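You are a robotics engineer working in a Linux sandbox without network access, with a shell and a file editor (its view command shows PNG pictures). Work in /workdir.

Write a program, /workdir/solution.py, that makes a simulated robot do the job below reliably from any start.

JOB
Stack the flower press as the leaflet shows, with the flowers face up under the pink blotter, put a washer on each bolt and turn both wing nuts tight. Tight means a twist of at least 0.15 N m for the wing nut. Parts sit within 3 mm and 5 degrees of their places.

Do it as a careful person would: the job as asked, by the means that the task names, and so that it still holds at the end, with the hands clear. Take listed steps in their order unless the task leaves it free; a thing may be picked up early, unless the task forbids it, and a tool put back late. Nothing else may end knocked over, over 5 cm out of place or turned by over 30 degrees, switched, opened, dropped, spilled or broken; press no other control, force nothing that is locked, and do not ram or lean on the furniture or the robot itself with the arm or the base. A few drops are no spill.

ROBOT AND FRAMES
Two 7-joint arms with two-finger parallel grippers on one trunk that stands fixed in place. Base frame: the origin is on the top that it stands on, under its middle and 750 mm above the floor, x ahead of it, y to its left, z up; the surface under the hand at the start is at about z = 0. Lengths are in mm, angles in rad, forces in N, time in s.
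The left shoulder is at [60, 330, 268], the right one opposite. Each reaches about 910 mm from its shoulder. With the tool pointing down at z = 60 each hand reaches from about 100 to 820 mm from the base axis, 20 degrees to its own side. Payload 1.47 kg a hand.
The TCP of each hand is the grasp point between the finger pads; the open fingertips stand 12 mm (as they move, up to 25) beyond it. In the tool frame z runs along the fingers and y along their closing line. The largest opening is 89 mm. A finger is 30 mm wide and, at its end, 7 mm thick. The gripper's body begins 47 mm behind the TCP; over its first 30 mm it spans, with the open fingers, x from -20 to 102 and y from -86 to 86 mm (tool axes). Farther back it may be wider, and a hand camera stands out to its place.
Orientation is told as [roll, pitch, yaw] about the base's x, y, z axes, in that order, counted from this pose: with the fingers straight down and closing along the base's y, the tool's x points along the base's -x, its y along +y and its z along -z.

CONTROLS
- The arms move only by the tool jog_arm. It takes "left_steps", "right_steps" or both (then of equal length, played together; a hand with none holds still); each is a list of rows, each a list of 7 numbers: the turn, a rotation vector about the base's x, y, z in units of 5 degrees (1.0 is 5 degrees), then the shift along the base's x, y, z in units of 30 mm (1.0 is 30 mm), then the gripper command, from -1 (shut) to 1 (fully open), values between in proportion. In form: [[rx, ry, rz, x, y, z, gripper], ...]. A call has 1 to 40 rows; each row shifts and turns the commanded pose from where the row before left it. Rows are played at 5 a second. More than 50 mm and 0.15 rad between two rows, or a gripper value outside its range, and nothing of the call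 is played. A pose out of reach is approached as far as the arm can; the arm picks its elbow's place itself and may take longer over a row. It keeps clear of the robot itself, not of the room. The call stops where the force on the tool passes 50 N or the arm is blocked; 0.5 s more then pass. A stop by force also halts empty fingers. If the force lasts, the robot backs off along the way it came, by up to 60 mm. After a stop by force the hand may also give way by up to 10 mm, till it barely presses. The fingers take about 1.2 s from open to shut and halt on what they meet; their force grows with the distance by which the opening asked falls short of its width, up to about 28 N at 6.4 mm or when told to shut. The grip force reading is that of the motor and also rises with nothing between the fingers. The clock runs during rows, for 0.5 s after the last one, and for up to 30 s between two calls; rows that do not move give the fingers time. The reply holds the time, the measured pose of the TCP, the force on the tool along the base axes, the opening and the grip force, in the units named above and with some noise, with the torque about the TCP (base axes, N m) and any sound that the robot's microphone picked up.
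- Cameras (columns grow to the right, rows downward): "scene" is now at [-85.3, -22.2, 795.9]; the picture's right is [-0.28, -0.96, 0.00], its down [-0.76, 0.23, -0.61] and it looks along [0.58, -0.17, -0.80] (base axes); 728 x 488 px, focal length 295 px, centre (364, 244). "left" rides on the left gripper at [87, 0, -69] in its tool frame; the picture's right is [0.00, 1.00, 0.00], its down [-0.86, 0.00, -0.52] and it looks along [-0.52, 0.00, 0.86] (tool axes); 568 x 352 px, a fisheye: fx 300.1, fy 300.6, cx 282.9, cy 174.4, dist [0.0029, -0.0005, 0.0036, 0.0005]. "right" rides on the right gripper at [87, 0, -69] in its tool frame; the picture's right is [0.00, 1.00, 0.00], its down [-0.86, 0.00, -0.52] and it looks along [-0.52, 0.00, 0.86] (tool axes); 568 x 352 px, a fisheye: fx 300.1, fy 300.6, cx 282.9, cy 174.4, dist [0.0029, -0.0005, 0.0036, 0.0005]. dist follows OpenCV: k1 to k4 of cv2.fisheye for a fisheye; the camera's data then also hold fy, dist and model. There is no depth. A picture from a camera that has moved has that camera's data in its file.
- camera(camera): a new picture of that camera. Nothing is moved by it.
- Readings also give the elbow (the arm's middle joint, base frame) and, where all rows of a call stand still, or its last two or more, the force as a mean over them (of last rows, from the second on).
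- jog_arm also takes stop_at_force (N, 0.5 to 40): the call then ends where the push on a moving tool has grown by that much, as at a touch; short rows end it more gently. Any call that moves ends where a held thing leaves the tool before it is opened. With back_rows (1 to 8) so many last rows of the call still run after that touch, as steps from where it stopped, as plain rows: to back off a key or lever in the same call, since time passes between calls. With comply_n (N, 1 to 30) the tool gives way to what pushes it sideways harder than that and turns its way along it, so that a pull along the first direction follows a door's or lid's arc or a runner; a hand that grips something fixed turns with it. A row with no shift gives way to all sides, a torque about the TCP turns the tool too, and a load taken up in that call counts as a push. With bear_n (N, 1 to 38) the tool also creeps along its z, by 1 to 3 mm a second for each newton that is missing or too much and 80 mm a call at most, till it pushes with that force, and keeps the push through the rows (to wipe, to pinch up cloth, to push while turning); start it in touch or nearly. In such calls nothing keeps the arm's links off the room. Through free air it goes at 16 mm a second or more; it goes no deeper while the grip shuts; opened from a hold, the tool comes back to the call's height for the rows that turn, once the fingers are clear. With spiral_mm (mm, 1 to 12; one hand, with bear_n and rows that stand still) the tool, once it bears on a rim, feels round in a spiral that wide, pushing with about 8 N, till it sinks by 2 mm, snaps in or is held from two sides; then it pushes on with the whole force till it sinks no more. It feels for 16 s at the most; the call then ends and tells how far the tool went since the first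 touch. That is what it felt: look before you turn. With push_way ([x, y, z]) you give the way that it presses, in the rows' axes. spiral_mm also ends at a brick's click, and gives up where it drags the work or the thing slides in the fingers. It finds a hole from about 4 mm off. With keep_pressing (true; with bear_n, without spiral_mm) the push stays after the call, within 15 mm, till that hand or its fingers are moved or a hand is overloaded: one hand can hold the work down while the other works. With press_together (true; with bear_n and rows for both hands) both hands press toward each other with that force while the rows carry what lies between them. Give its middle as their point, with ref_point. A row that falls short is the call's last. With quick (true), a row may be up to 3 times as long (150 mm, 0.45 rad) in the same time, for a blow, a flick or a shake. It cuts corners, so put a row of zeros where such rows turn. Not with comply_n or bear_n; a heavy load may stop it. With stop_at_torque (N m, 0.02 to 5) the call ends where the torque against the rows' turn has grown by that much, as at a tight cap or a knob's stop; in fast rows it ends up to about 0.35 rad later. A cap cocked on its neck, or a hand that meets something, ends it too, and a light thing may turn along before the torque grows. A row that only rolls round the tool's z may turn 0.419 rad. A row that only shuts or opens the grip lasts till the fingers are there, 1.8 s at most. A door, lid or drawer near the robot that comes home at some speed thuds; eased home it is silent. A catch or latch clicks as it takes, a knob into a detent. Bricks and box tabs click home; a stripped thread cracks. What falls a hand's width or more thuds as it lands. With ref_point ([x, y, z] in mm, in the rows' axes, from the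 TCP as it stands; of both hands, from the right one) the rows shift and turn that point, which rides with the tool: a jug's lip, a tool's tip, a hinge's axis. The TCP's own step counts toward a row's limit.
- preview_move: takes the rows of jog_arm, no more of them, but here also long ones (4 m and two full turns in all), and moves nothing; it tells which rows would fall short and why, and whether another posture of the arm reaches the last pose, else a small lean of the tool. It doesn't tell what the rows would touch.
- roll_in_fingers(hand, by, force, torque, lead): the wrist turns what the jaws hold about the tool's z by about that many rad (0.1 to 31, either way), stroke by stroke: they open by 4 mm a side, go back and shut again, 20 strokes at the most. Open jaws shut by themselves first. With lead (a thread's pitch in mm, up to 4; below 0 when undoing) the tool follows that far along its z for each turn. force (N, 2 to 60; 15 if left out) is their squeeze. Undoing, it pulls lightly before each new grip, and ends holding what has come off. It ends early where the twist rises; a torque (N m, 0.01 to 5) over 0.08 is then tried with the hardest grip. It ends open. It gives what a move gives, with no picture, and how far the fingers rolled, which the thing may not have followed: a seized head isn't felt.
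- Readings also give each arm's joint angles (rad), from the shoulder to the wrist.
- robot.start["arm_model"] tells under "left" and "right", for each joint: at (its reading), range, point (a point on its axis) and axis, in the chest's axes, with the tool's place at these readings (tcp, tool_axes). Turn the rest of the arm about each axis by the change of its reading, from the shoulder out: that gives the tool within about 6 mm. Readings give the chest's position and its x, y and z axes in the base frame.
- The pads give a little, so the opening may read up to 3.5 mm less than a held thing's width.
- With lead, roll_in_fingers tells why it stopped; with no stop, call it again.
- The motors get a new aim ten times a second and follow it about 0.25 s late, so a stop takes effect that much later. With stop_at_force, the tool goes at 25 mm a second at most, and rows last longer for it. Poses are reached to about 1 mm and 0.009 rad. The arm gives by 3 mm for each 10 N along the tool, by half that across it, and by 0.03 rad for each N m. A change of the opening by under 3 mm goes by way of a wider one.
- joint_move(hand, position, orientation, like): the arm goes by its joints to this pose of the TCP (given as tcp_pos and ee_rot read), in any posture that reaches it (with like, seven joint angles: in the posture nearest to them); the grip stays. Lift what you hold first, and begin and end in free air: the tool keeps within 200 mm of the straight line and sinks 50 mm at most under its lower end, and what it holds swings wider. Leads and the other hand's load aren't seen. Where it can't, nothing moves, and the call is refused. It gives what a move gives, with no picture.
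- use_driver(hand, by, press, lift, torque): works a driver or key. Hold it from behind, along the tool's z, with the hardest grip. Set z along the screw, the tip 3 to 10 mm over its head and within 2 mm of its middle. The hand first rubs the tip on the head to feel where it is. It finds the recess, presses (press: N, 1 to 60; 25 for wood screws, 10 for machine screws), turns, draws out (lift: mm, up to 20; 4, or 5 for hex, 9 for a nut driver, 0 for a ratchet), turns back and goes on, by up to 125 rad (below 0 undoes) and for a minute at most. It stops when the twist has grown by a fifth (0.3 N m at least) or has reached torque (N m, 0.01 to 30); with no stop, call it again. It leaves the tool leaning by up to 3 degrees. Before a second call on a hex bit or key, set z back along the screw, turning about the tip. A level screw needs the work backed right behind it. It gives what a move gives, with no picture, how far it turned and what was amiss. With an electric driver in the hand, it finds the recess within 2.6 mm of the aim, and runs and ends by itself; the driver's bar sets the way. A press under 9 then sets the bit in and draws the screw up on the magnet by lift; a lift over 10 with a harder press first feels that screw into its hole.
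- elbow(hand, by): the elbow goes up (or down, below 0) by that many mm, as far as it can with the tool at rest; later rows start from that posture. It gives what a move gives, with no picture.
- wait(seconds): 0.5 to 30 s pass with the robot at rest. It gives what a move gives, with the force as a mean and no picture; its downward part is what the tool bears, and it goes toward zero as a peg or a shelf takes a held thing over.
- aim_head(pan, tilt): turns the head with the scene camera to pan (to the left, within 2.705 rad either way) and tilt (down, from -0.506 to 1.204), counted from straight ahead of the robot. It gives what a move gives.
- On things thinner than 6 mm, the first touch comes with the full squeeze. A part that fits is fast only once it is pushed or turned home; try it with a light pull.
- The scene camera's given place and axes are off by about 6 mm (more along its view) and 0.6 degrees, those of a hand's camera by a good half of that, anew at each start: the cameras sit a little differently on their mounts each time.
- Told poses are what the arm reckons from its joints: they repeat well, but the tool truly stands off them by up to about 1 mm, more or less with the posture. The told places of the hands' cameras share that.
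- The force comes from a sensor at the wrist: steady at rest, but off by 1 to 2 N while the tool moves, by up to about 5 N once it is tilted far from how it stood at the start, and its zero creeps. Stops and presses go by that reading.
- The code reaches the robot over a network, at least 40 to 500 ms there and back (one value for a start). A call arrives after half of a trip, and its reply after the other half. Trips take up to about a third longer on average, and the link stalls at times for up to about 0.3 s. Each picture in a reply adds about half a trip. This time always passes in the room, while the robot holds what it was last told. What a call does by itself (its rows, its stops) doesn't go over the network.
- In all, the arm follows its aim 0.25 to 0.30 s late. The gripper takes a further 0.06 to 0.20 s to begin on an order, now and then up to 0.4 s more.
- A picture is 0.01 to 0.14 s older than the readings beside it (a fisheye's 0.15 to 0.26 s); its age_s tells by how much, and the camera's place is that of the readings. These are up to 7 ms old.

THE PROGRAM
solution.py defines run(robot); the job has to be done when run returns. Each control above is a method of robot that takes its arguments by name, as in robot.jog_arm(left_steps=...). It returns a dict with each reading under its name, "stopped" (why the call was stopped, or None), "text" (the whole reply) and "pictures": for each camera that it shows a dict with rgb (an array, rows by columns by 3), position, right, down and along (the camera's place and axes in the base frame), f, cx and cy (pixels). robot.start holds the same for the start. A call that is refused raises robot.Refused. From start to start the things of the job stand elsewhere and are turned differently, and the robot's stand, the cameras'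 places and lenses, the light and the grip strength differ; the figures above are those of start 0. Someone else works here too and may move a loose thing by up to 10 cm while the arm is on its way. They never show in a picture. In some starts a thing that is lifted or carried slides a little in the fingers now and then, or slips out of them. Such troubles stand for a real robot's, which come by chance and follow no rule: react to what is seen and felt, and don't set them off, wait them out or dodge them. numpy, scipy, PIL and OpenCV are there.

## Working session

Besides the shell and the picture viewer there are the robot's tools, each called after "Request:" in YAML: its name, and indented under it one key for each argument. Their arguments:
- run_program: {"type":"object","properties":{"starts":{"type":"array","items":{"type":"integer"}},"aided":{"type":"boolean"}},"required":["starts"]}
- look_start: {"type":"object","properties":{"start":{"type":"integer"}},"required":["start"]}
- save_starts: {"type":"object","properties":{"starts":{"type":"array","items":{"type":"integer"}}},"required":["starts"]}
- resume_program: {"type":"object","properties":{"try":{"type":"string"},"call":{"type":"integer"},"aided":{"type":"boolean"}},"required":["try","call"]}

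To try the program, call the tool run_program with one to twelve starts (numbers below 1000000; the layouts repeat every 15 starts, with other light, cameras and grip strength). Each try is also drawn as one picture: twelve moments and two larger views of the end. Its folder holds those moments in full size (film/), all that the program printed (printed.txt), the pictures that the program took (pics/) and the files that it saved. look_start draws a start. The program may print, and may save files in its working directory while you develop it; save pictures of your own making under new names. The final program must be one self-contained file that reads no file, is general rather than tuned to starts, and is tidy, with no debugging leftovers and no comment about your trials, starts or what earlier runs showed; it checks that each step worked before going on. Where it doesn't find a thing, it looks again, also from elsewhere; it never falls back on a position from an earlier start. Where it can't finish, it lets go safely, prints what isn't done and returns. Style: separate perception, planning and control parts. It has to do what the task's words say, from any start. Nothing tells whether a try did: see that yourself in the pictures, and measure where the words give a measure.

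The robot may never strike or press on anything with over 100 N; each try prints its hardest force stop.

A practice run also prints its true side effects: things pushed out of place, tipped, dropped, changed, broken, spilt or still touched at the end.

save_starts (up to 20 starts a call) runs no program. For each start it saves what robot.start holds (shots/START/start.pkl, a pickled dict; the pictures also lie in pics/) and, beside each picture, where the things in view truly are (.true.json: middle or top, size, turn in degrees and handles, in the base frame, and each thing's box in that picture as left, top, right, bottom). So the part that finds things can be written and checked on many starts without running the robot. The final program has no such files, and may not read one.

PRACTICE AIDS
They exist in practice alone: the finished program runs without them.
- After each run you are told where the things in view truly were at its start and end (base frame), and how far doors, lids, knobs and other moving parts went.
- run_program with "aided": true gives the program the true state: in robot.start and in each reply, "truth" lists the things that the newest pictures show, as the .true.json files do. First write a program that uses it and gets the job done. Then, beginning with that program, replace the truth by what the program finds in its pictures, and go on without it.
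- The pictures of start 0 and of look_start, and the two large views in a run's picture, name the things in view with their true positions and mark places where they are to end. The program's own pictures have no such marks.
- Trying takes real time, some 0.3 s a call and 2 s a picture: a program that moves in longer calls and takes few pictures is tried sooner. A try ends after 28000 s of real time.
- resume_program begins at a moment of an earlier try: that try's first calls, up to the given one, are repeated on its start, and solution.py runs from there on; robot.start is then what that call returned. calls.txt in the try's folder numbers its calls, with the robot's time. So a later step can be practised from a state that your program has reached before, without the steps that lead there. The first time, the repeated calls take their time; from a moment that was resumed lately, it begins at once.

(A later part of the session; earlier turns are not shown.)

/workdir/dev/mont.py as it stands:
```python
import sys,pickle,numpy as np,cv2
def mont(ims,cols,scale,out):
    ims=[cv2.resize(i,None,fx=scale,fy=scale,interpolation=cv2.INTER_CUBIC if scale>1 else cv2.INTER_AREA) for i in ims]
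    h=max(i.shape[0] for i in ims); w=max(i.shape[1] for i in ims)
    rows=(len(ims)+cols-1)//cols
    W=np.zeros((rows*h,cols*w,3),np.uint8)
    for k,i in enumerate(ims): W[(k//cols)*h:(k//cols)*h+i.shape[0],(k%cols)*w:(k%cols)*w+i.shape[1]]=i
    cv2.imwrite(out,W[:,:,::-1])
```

```bash
cd /workdir; cat src/50_job.py
```

```text
# ======================================================================================================================
# Control: the job
# ======================================================================================================================

ATTEMPTS = 7
SQUEEZE = {"base": 7.0, "top": 7.0, "nut": 6.0}
LIGHT_SQUEEZE = 4.5
FORK_OPENING, CLEAR_OF_WINGS = 13.5, 42.0
TIGHT, MAX_STROKES = 0.33, 26
SIDE_NAMES = {1: "left", -1: "right"}


class Job:
    def __init__(self, robot):
        self.robot = robot
        self.hands = {side: Hand(robot, name) for side, name in SIDE_NAMES.items()}
        self.scene = None
        self.doubts = []

    # ---- Getting about ----

    def obstacles(self, hand):
        carries_press = hand.load is not None and hand.load.kind == "base"
        return Obstacles(self.scene, self.scene.press if carries_press else None)

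    def way_to(self, hand, goal):
        boxes = gripper_boxes(hand.asked_opening)
        if hand.load:
            points = hand.load.points()
            boxes.append((points.min(0), points.max(0)))
        return plan_way(self.obstacles(hand), hand.side, frame(*hand.aim), goal, boxes)

    def travel(self, hand, goal):
        hand.move(*self.way_to(hand, goal))

    def park(self, hand):
        if hand.resting:
            return
        if self.scene and hand.aim[2] < 200:
            x, y, z = REST_PLACE
            self.travel(hand, frame(x, hand.side * y, z, yaw=np.pi))
        hand.take_rest_posture()

    def take(self, side):
        """The hand of this side, with the other one out of its way."""
        self.park(self.hands[-side])
        return self.hands[side]

    def take_nearer(self, pose):
        return self.take(1 if pose[1, 3] > 0 else -1)

    # ---- Looking ----

    def views_from_above(self, side, second_round=False):
        hand = self.take(side)
        self.park(hand)
        hand.asked_opening = 0.0
        views = []
        for pose in survey_poses(side, second_round):
            hand.move(pose)
            views.append(hand.look())
        return views

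    def survey(self, rounds=(False,)):
        views = [view for second_round in rounds for side in (-1, 1) for view in self.views_from_above(side, second_round)]
        self.scene = read_scene(views, self.scene)
        if self.scene is None:
            raise Trouble("the mat is not in view")

    def close_views(self, hand, point, wide):
        hand.asked_opening = 0.0
        views = []
        for pose in sorted(close_poses(point, wide), key=lambda pose: apart(pose, hand.pose)):
            self.travel(hand, pose)
            views.append(hand.look())
        return views

    def see_press(self, hand):
        """Bring the press's pose and state up to date. Returns whether it was seen."""
        press = self.scene.press
        found = read_press(self.close_views(hand, press.pose[:3, 3], True), replace(press, pose=facing_as(press.pose, LEFTWARD)))
        self.scene.press = found or press
        return found is not None

    def calibrate(self, side):
        """Find out how this hand's camera sits, from several views of a plate on its rails."""
        if self.scene is None:
            self.survey()
        plates = [part for part in find_boards(self.views_from_above(side), [PLATE_REST + 4])
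                  if lies_on_rails(part, self.scene.mat)]
        if not plates:
            raise Trouble("no plate is seen on its rails")
        hand = self.hands[side]
        plate = min(plates, key=lambda part: apart(part.pose, frame(520, side * 250)) + self.doubt(part))
        fits = []
        for pose in calibration_poses(side, plate.pose):
            self.travel(hand, pose)
            guess = fits[0].pose if fits else levelled(plate.pose)
            fits.append(fit_outline([hand.look()], plate.outline, guess, (10, 10, 10, 0.01, 0.01, 0.1), (16, 10, 6, 3, 2)))
        mount, pose, miss = calibrate_mount(fits, PLATE_REST)
        if min(fit.support for fit in fits) < 0.55 or miss > 0.45 or not lies_on_rails(replace(plate, pose=pose), self.scene.mat):
            self.doubts.append(plate.pose)
            raise Trouble("the views of the plate do not agree")
        hand.mount = mount

    def doubt(self, part):
        """A cost for a part at a place where a closer look has failed before."""
        return 1000 * sum(apart(part.pose, pose) < 15 for pose in self.doubts)

    def choose(self, kind, point):
        """The loose part of this kind that lies nearest to a point."""
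        if not any(part.kind == kind for part in self.scene.parts):
            self.survey((False, True))
        parts = [part for part in self.scene.parts if part.kind == kind]
        if not parts:
            raise Trouble(f"no {kind} is to be seen")
        return min(parts, key=lambda part: apart(part.pose, frame(*point)) + self.doubt(part))

    def follow_load(self, hand, view):
        """Bring the load's pose in the fingers up to date. Returns how far it has moved there, or None."""
        found = fit_held(view, replace(hand.load, pose=hand.load_pose), hand.pose)
        if found is None:
            return None
        ends = np.array([(-1, 0, 0), (1, 0, 0)]) * SIZES[found.kind][0] / 2
        moved = np.linalg.norm(carry(found.pose, ends) - carry(hand.load_pose, ends), axis=1).max()
        hand.load.pose = inverse(hand.pose) @ found.pose
        return moved

    # ---- Picking up and putting down ----

    def pick_up(self, part):
        """Returns the hand that holds the part and whether the part sits square in it."""
        hand = self.take_nearer(part.pose)
        found = fit_part(self.close_views(hand, part.pose[:3, 3], SIZES[part.kind][0] > 100), part)
        if found is None:
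            self.doubts.append(part.pose)
            raise Trouble(f"the {part.kind} is not where it was seen")
        part.pose = found.pose
        obstacles = Obstacles(self.scene, part)
        plans = [(cost + (0 if side == hand.side else 5), side, grasp)
                 for side in SIDE_NAMES for cost, grasp in plan_grasps(obstacles, side, part)]
        for _, side, grasp in sorted(plans, key=lambda plan: plan[0]):
            hand, goal = self.take(side), part.pose @ grasp.pose
            hand.asked_opening = grasp.opening
            way = self.way_to(hand, goal @ frame(z=APPROACH))
            if hand.can_reach(*way, goal):
                hand.move(*way)
                self.close_on(hand, part, grasp)
                return hand, grasp.square
        raise Trouble(f"the fingers have no room at the {part.kind}")

    def close_on(self, hand, part, grasp):
        """From just above a part: look once more, go down, grip and lift."""
        shift, turn = 1.5, 1e-5 if part.kind == "washer" else 0.03
        fit = fit_outline([hand.look()], part.outline, part.pose, level_slack(shift, turn), (6, 3, 2.5, 2))
        if fit.support < 0.45:
            raise Trouble(f"the {part.kind} has moved")
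        goal = fit.pose @ grasp.pose
        down = -goal[:3, 2]
        hand.settle(goal @ frame(z=APPROACH))
        if not hand.advance(APPROACH - (4 if grasp.on_ground else 0), 4.0, 3.0, down) and grasp.on_ground:
            hand.advance(9, 2.5, 0.8, down)
        if (goal[:3, 3] - hand.pose[:3, 3]) @ down > 2.5:
            raise Trouble(f"a finger met something on its way to the {part.kind}")
        if grasp.on_ground:
            hand.lift(max(finger_length(grasp.width) - finger_length(grasp.opening), 0) + 0.2)
        hand.set_opening(grasp.width - SQUEEZE.get(part.kind, LIGHT_SQUEEZE))
        if not hand.grips():
            raise Trouble(f"the fingers missed the {part.kind}")
        held = inverse(hand.pose) @ fit.pose
        hand.load = replace(part, pose=shifted(held, dy=-carry(held, (0, 0, SIZES[part.kind][2] / 2))[1] * grasp.square))
        self.scene.parts = [other for other in self.scene.parts if other is not part]
        hand.lift(10, step=3.0)

    def put_down(self, hand):
        """Lay the load on a free place."""
        load = hand.load
        for _, goal in plan_put_downs(self.scene, hand.side, load, hand.opening, hand.load_pose):
            way = self.way_to(hand, shifted(goal, dz=10))
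            if hand.can_reach(*way, goal):
                break
        else:
            raise Trouble(f"there is no place to put the {load.kind}")
        hand.move(*way, step=25.0)
        hand.advance(12, 3.0, 1.2)
        laid = replace(load, pose=levelled(hand.load_pose, PLATE_REST if load.kind in PLATES else MAT_TOP))
        hand.release(10)
        if load.kind == "base":
            self.scene.press = laid
        else:
            self.scene.parts.append(laid)
        hand.move(frame(*hand.aim) @ frame(z=APPROACH), step=8.0, rest=0)

    def fetch(self, kind, point):
        """Pick up a part so that it sits square in the fingers, if need be by laying it straight first."""
        for _ in range(4):
            hand, square = self.pick_up(self.choose(kind, point))
            hand.lift(25)
            seen = self.follow_load(hand, hand.look()) is not None
            if square and seen and tilt_of(hand.load.pose) < 0.2:
                return hand
            self.put_down(hand)
        raise Trouble(f"the {kind} does not sit square in the fingers")

    # ---- Building the press ----

    def place_base(self):
        self.survey()
        if self.scene.press is None:
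            self.survey((False, True))
        if self.scene.press is None:
            raise Trouble("the base is not to be seen")
        if not lies_fit_for_work(self.scene) or work_room(Obstacles(self.scene, self.scene.press), self.scene.press.pose) > 5:
            self.move_press()
        elif not self.see_press(self.take_nearer(self.scene.press.pose)):
            raise Trouble("the base is not where it was seen")

    def move_press(self):
        hand, _ = self.pick_up(self.scene.press)
        self.put_down(hand)
        if not (self.see_press(hand) and lies_fit_for_work(self.scene)):
            raise Trouble("the base does not lie where it was put")

    def ready_press(self):
        if not lies_fit_for_work(self.scene):
            self.move_press()
        return self.scene.press

    def sight_bolts(self, hand, end):
        """Measure the bolts and the load with the same camera. Returns the load's pose just above the tips."""
        press, views = self.scene.press, []
        for pose in sighting_poses(press, threading_pose(hand.side, press, hand.load, end), hand.load, end):
            self.travel(hand, pose)
            views.append(hand.look())
            if self.follow_load(hand, views[-1]) is None or tilt_of(hand.load.pose) > 0.35:
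                raise Trouble(f"the {hand.load.kind} has shifted in the fingers")
            views[-1].hide(hand.load_pose, [box_of(hand.load.kind)])
        pose = fit_bolts(views, press, (end,) if end else ENDS)
        if pose is None:
            raise Trouble("the bolts are not where they were")
        press.pose = pose
        return threading_pose(hand.side, press, hand.load, end)

    def thread(self, hand, end):
        """Lower the load onto one bolt, or onto both (`end` 0), till the tips are in its holes."""
        for offset in ((0, 0), (0, 0), (0.9, 0), (-0.9, 0), (0, 0.9), (0, -0.9)):
            target = shifted(self.sight_bolts(hand, end), *offset)
            for _ in range(3):
                goal = target @ inverse(hand.load.pose)
                hand.move(shifted(goal, dz=8), goal, step=20.0)
                hand.settle(goal)
                moved = self.follow_load(hand, hand.look())
                if moved is None or moved < 0.9:
                    break
            hand.advance(10, 2.0 if hand.load.kind == "nut" else 2.5, 0.8)
            if hand.load_pose[2, 3] < self.scene.press.bolt(end)[2] - 2.7:
                return
            hand.lift(14, step=5.0)
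        raise Trouble(f"the {hand.load.kind} does not go onto the bolts")

    def lay_on_stack(self, hand, end):
        """Thread the load, take it down as far as the fingertips allow, let go and look at the press."""
        self.thread(hand, end)
        lowest = min(hand.load_pose[2, 3], hand.pose[2, 3] - finger_length(hand.opening))
        room = lowest - self.scene.press.bolt(0, self.scene.press.height)[2] - 1.5
        if room > 0:
            hand.advance(room, 4.0, 2.5)
        hand.release()
        hand.lift(40)
        self.see_press(hand)

    def stack(self, count):
        """Bring the press to this many layers."""
        press = self.ready_press()
        if press.layers < count:
            self.lay_on_stack(self.fetch(LEAFLET_ORDER[count - 1], press.bolt(0)), 0)
        if self.scene.press.layers < count:
            raise Trouble("it does not lie flat on the stack")

    def put_washer(self, end):
        press = self.ready_press()
        if end not in press.washers:
            self.lay_on_stack(self.fetch("washer", press.bolt(end)), end)
        if end not in self.scene.press.washers:
            raise Trouble("it is not on the bolt")

    def start_nut(self, end):
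        """Set a nut on the bolt and turn it, bearing lightly, till its thread has taken."""
        press = self.ready_press()
        if end not in press.nuts:
            hand = self.fetch("nut", press.bolt(end))
            self.thread(hand, end)
            axis, hand.load = hand.load_pose[:3, 3], None
            hand.turn_about(axis, -THREADING_TURN, 0.12, bear_n=3)
            hand.release()
            hand.lift(30)
            self.see_press(hand)
        if end not in self.scene.press.nuts:
            raise Trouble("it is not on the bolt")

    # ---- Tightening ----

    def hold_press(self, hand):
        if not self.see_press(hand):
            raise Trouble("the press is not where it was")
        goal = holding_pose(self.ready_press(), hand.side)
        hand.asked_opening = 70.0
        self.travel(hand, levelled(goal, 160))
        hand.move(at_height(goal, 160), shifted(goal, dz=30))
        if hand.advance(30, 6.0, 4.0):
            raise Trouble("a finger met something beside the press")
        hand.settle(goal, 0.6, 2)
        hand.set_opening(SIZES["base"][1] - 3)
        if not hand.grips():
            raise Trouble("the fingers missed the press")

    def let_go_of_press(self, hand):
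        hand.release(18)
        hand.lift(160 - hand.aim[2])
        hand.move(levelled(frame(*hand.aim)))

    def see_nut(self, hand, end):
        press = self.scene.press
        nut = fit_seated_nut(self.close_views(hand, press.bolt(end), False), press, end)
        if nut is None:
            raise Trouble("the nut is not seen on its bolt")
        return nut

    def wind_up(self, hand, axis, zero):
        """Turn on in small steps for as long as the nut resists. Returns the twist that it bears at rest."""
        for _ in range(16):
            hand.pause()
            twist = hand.twist - zero
            if not 0.05 < twist < TIGHT:
                break
            hand.turn_about(axis, -0.04, 0.04)
        return twist

    def turn_tight(self, hand, nut):
        """Turn a nut stroke by stroke with the fingers as a fork about its wings. Returns the twist reached."""
        axis, middle = nut[:3, 3], middle_yaw(hand.side, nut)
        height = self.scene.press.bolt(0, self.scene.press.height + 7)[2] + finger_length(FORK_OPENING)
        fork = frame(*axis[:2], height, yaw=middle + np.radians(30) + wrap(yaw_of(nut) - middle - np.radians(30), np.pi))
        hand.asked_opening = CLEAR_OF_WINGS
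        self.travel(hand, shifted(fork, dz=28))
        if hand.advance(28, 5.0, 4.0):
            raise Trouble("a finger met something beside the nut")
        hand.settle(fork)
        for _ in range(MAX_STROKES):
            hand.pause()
            zero = hand.twist
            hand.set_opening(FORK_OPENING)
            if hand.opening > FORK_OPENING + 8:
                raise Trouble("the wings stand across the fingers")
            for _ in range(4):
                hand.turn_about(axis, middle - np.pi / 2 - hand.aim[5], 0.1, stop_at_torque=0.12)
                twist = self.wind_up(hand, axis, zero)
                if twist >= TIGHT:
                    return twist
                if hand.aim[5] < middle - np.radians(75):
                    break
            hand.set_opening(CLEAR_OF_WINGS)
            hand.move(frame(*fork[:3, 3], yaw=hand.aim[5] + np.radians(190)), rest=0)
        raise Trouble("the nut keeps turning freely")

    def tighten(self, end):
        """One hand holds the far end of the press while the other turns this end's nut."""
        holder, turner = self.take(-end), self.hands[end]
        self.hold_press(holder)
        twist = self.turn_tight(turner, self.see_nut(turner, end))
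        turner.set_opening(CLEAR_OF_WINGS)
        turner.lift(30)
        press = self.scene.press
        gap = self.see_nut(turner, end)[2, 3] - press.bolt(end, press.foot(end))[2]
        self.park(turner)
        self.let_go_of_press(holder)
        if gap > 2.2:
            raise Trouble(f"the nut binds {gap:.1f} mm above its washer")
        print(f"The {SIDE_NAMES[end]} nut sits on its washer and bears {twist:.2f} N m.")

    def check(self):
        press_seen = self.see_press(self.take_nearer(self.scene.press.pose))
        press = self.scene.press
        if not (press_seen and press.layers == len(LEAFLET_ORDER) and len(press.washers) == len(press.nuts) == len(ENDS)):
            raise Trouble("the press does not look complete")

    # ---- The whole ----

    def let_go(self):
        """Take both hands off the work, lay down what they hold and bring them to the side."""
        for hand in sorted(self.hands.values(), key=lambda hand: tilt_of(hand.pose)):
            try:
                if hand.load is None and hand.grips() and not hand.resting:
                    hand.release()
                if hand.aim[2] < 130:
                    hand.lift(130 - hand.aim[2])
                if hand.load:
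                    self.put_down(hand)
            except Trouble as trouble:
                print(f"Letting go: {trouble}.")
                self.let_go_in_place(hand)
            self.park(hand)

    @staticmethod
    def let_go_in_place(hand):
        if hand.load:
            hand.advance(hand.aim[2], 3.0, 3.0)
            hand.release()
        hand.lift(max(130 - hand.aim[2], 1))

    def recover(self):
        """Start afresh from what is on the table now."""
        self.let_go()
        press = self.scene and self.scene.press
        seen = press and self.see_press(self.take_nearer(press.pose))
        self.survey()
        if press and not seen:
            self.see_press(self.take_nearer(self.scene.press.pose))

    def steps(self):
        steps = [(f"calibrating the {name} camera", partial(self.calibrate, side)) for side, name in SIDE_NAMES.items()]
        steps.append(("placing the base", self.place_base))
        steps += [(f"layer {count}, the {kind}", partial(self.stack, count)) for count, kind in enumerate(LEAFLET_ORDER, 1)]
        for what, action in (("the {} washer", self.put_washer), ("starting the {} nut", self.start_nut),
                             ("tightening the {} nut", self.tighten)):
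            steps += [(what.format(name), partial(action, end)) for end, name in SIDE_NAMES.items()]
        return steps + [("trying the left nut again", partial(self.tighten, 1)), ("the last look", self.check)]

    def attempt(self, name, action):
        for attempt in range(ATTEMPTS):
            try:
                if attempt:
                    self.recover()
                action()
                return True
            except (Trouble, self.robot.Refused) as trouble:
                print(f"Trouble with {name}: {trouble}.")
        return False

    def run(self):
        steps = self.steps()
        while steps and self.attempt(*steps[0]):
            steps.pop(0)
        try:
            self.let_go()
        except (Trouble, self.robot.Refused) as trouble:
            print(f"The hands are not at rest: {trouble}.")
        print("Not done: " + "; ".join(name for name, _ in steps) + "." if steps else "The press is stacked and tight.")


def run(robot):
    Job(robot).run()
```

```bash
cd /workdir; cat dev/devlib.py dev/off.py dev/mk.sh
```

```text
# ---------------- development only ----------------
import pickle, time, sys, traceback, builtins
LOG=[]; OUT=open('out.txt','w'); T0=time.time()
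def dprint(*a): builtins.print(*a,file=OUT,flush=True)
def print(*a): dprint('##',*a); builtins.print(*a)
def P(T):
    if T is None: return 'None'
    e=np.degrees(Rotation.from_matrix(T[:3,:3]).as_euler('xyz'))
    return '(%.1f %.1f %.1f | %.1f %.1f %.1f)'%(*T[:3,3],*e)
def callers(n=4):
    f=sys._getframe(2); names=[]
    while f and len(names)<n:
        if not f.f_code.co_name.startswith(('_d','<','move')): names.append(f.f_code.co_name)
        f=f.f_back
    return names
_look=Hand.look
def _dlook(self):
    v=_look(self); v.index=len(LOG)
    LOG.append(dict(pic=self.reply['pictures'][self.name],hand=self.name,mount=self.mount.copy(),pose=self.pose,opening=self.opening,truth=self.reply.get('truth'),who=callers(),t=self.reply['time_s'],load=self.load and (self.load.kind,self.load.pose.copy())))
    dprint(f'   pic {v.index} {self.name} {LOG[-1]["who"][:2]}')
    return v
Hand.look=_dlook
_play=Hand._play
NCALL=[0]
def _dplay(self,stations,**o):
    try: return _play(self,stations,**o)
    finally:
        r=self.reply
        extra=[l for l in r['text'].split('\n') if not l.startswith(('left_','right_','time_s','chest','head','stopped'))]
        dprint('   . %.0f %s n%d %s w%.1f/%.1f F%s Tz%.2f J1 %.0f %s %s %s %s'%(r['time_s'],self.name[0],len(stations),P(self.pose),self.opening,self.asked_opening,np.round(r[self.name+'_ft_force'],1).tolist(),self.twist,np.degrees(r[self.name+'_joint angles'][0]),callers(2),o or '',(r['stopped'] or '')[:90],extra or ''))
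Hand._play=_dplay
def show(x):
    if isinstance(x,Press): return 'PRESS %s L%d w%s n%s s%.2f'%(P(x.pose),x.layers,sorted(x.washers),sorted(x.nuts),x.score)
    if isinstance(x,Part): return '%s %s s%.2f'%(x.kind,P(x.pose),x.score)
    if isinstance(x,Scene): return 'mat %s leaf %s\n      '%(P(x.mat),P(x.leaflet))+'\n      '.join(show(p) for p in [x.press]+x.parts)
    if isinstance(x,Grasp): return 'grasp %s w%.0f o%.0f g%d sq%d'%(P(x.pose),x.width,x.opening,x.on_ground,x.square)
    if isinstance(x,np.ndarray) and x.shape==(4,4): return P(x)
    if isinstance(x,(list,tuple)): return '['+', '.join(show(y) for y in x[:3])+']'
    if isinstance(x,float): return '%.2f'%x
    return str(x)
CALLS=[]
def trace(name):
    f=globals()[name]
    def _dg(*a,**k):
        t=time.process_time()
        import copy
        CALLS.append((name,[[v.index for v in x] if isinstance(x,list) and x and isinstance(x[0],View) else x.index if isinstance(x,View) else dump(x) for x in a]))
        r=f(*a,**k); dprint(' >',name,'#%d'%(len(CALLS)-1),show(r),'cpu %.1f'%(time.process_time()-t)); return r
    globals()[name]=_dg
def dump(x):
    if isinstance(x,Part): return ('Part',type(x).__name__,{k:(v.copy() if isinstance(v,np.ndarray) else v) for k,v in vars(x).items()})
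    if isinstance(x,Scene): return ('Scene',x.mat,x.leaflet,dump(x.press),[dump(p) for p in x.parts])
    if isinstance(x,(np.ndarray,int,float,str,tuple)) or x is None: return x
    return None
for _n in 'read_scene fit_part fit_held fit_bolts read_press fit_seated_nut calibrate_mount plan_grasps plan_put_downs'.split(): trace(_n)
_attempt=Job.attempt
def _dattempt(self,name,action):
    dprint('=====',name,'t',max(h.reply['time_s'] for h in self.hands.values()),'real %.0f'%(time.time()-T0))
    return _attempt(self,name,action)
Job.attempt=_dattempt
def save_log():
    for l in LOG:
        if not isinstance(l['pic']['rgb'],bytes): l['pic']={**l['pic'],'rgb':cv2.imencode('.png',np.asarray(l['pic']['rgb']))[1].tobytes()}
    pickle.dump(LOG,open('log.pkl','wb')); pickle.dump(CALLS,open('calls.pkl','wb'))
_run=run
def run(robot):
    try: _run(robot)
    except Exception: dprint(traceback.format_exc()); raise
    finally: save_log(); dprint('real %.0f'%(time.time()-T0))
import sys,glob,pickle
sys.path.insert(0,'/workdir/dev')
for f in sorted(glob.glob('/workdir/src/*.py')): exec(compile(open(f).read(),f,'exec'))
from mont import mont
def P(T):
    if T is None: return 'None'
    e=np.degrees(Rotation.from_matrix(T[:3,:3]).as_euler('xyz'))
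    return '(%.1f %.1f %.1f | %.1f %.1f %.1f)'%(*T[:3,3],*e)
def rundir(run): return sorted(glob.glob(f'/workdir/runs/{run}*'),key=len)[0]
def load(run):
    L=pickle.load(open(rundir(run)+'/log.pkl','rb'))
    for l in L:
        if isinstance(l['pic']['rgb'],bytes): l['pic']['rgb']=cv2.imdecode(np.frombuffer(l['pic']['rgb'],np.uint8),1)
    return L
def undump(x):
    if isinstance(x,tuple) and len(x) and isinstance(x[0],str):
        if x[0]=='Part': return globals()[x[1]](**x[2])
        if x[0]=='Scene': return Scene(x[1],x[2],undump(x[3]),[undump(p) for p in x[4]])
    return x
def calls(run): return [(n,[undump(x) for x in a]) for n,a in pickle.load(open(rundir(run)+'/calls.pkl','rb'))]
def show(x):
    if isinstance(x,Press): return 'PRESS %s L%d w%s n%s s%.2f'%(P(x.pose),x.layers,sorted(x.washers),sorted(x.nuts),x.score)
    if isinstance(x,Part): return '%s %s s%.2f'%(x.kind,P(x.pose),x.score)
    if isinstance(x,Scene): return 'mat %s leaf %s\n      '%(P(x.mat),P(x.leaflet))+'\n      '.join(show(p) for p in [x.press]+x.parts)
    if isinstance(x,Grasp): return 'grasp %s w%.0f o%.0f g%d sq%d'%(P(x.pose),x.width,x.opening,x.on_ground,x.square)
    if isinstance(x,np.ndarray) and x.shape==(4,4): return P(x)
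    if isinstance(x,(list,tuple)): return '['+', '.join(show(y) for y in x)+']'
    if isinstance(x,float): return '%.2f'%x
    return str(x)
def view_of(l,mount=None):
    v=View(l['pic'],l['mount'] if mount is None else mount); v.hide(l['pose'],finger_boxes(l['opening']),margin=4); v.clear[-22:]=0; v.rgb=l['pic']['rgb']; return v
def draw(v,fit=None,s=3,mask=False,crop=None):
    im=cv2.resize(v.rgb,None,fx=s,fy=s,interpolation=cv2.INTER_CUBIC)
    if mask:
        c,_=cv2.findContours(cv2.resize(v.clear,None,fx=s,fy=s,interpolation=cv2.INTER_NEAREST),cv2.RETR_LIST,cv2.CHAIN_APPROX_NONE); cv2.drawContours(im,c,-1,(0,255,255),1)
    for f in (fit if isinstance(fit,list) else [fit] if fit else []):
        for m in f.matches:
            if m.view is not v: continue
            for p,q in zip(m.pixels,v.project(carry(f.pose,m.points))):
                cv2.circle(im,tuple(np.round((p+.5)*s-.5).astype(int).tolist()),1,(255,0,0),-1); cv2.circle(im,tuple(np.round((q+.5)*s-.5).astype(int).tolist()),1,(0,0,255),-1)
    if crop is not None:
        x,y,r=[int(a*s) for a in crop]; im=cv2.copyMakeBorder(im,r,r,r,r,cv2.BORDER_CONSTANT)[max(y,0):max(y,0)+2*r,max(x,0):max(x,0)+2*r]
    return im
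#!/bin/sh
cd /workdir && cat src/*.py dev/devlib.py $1 > solution.py && python -m py_compile solution.py && python -m pyflakes solution.py 2>/dev/null | head
```

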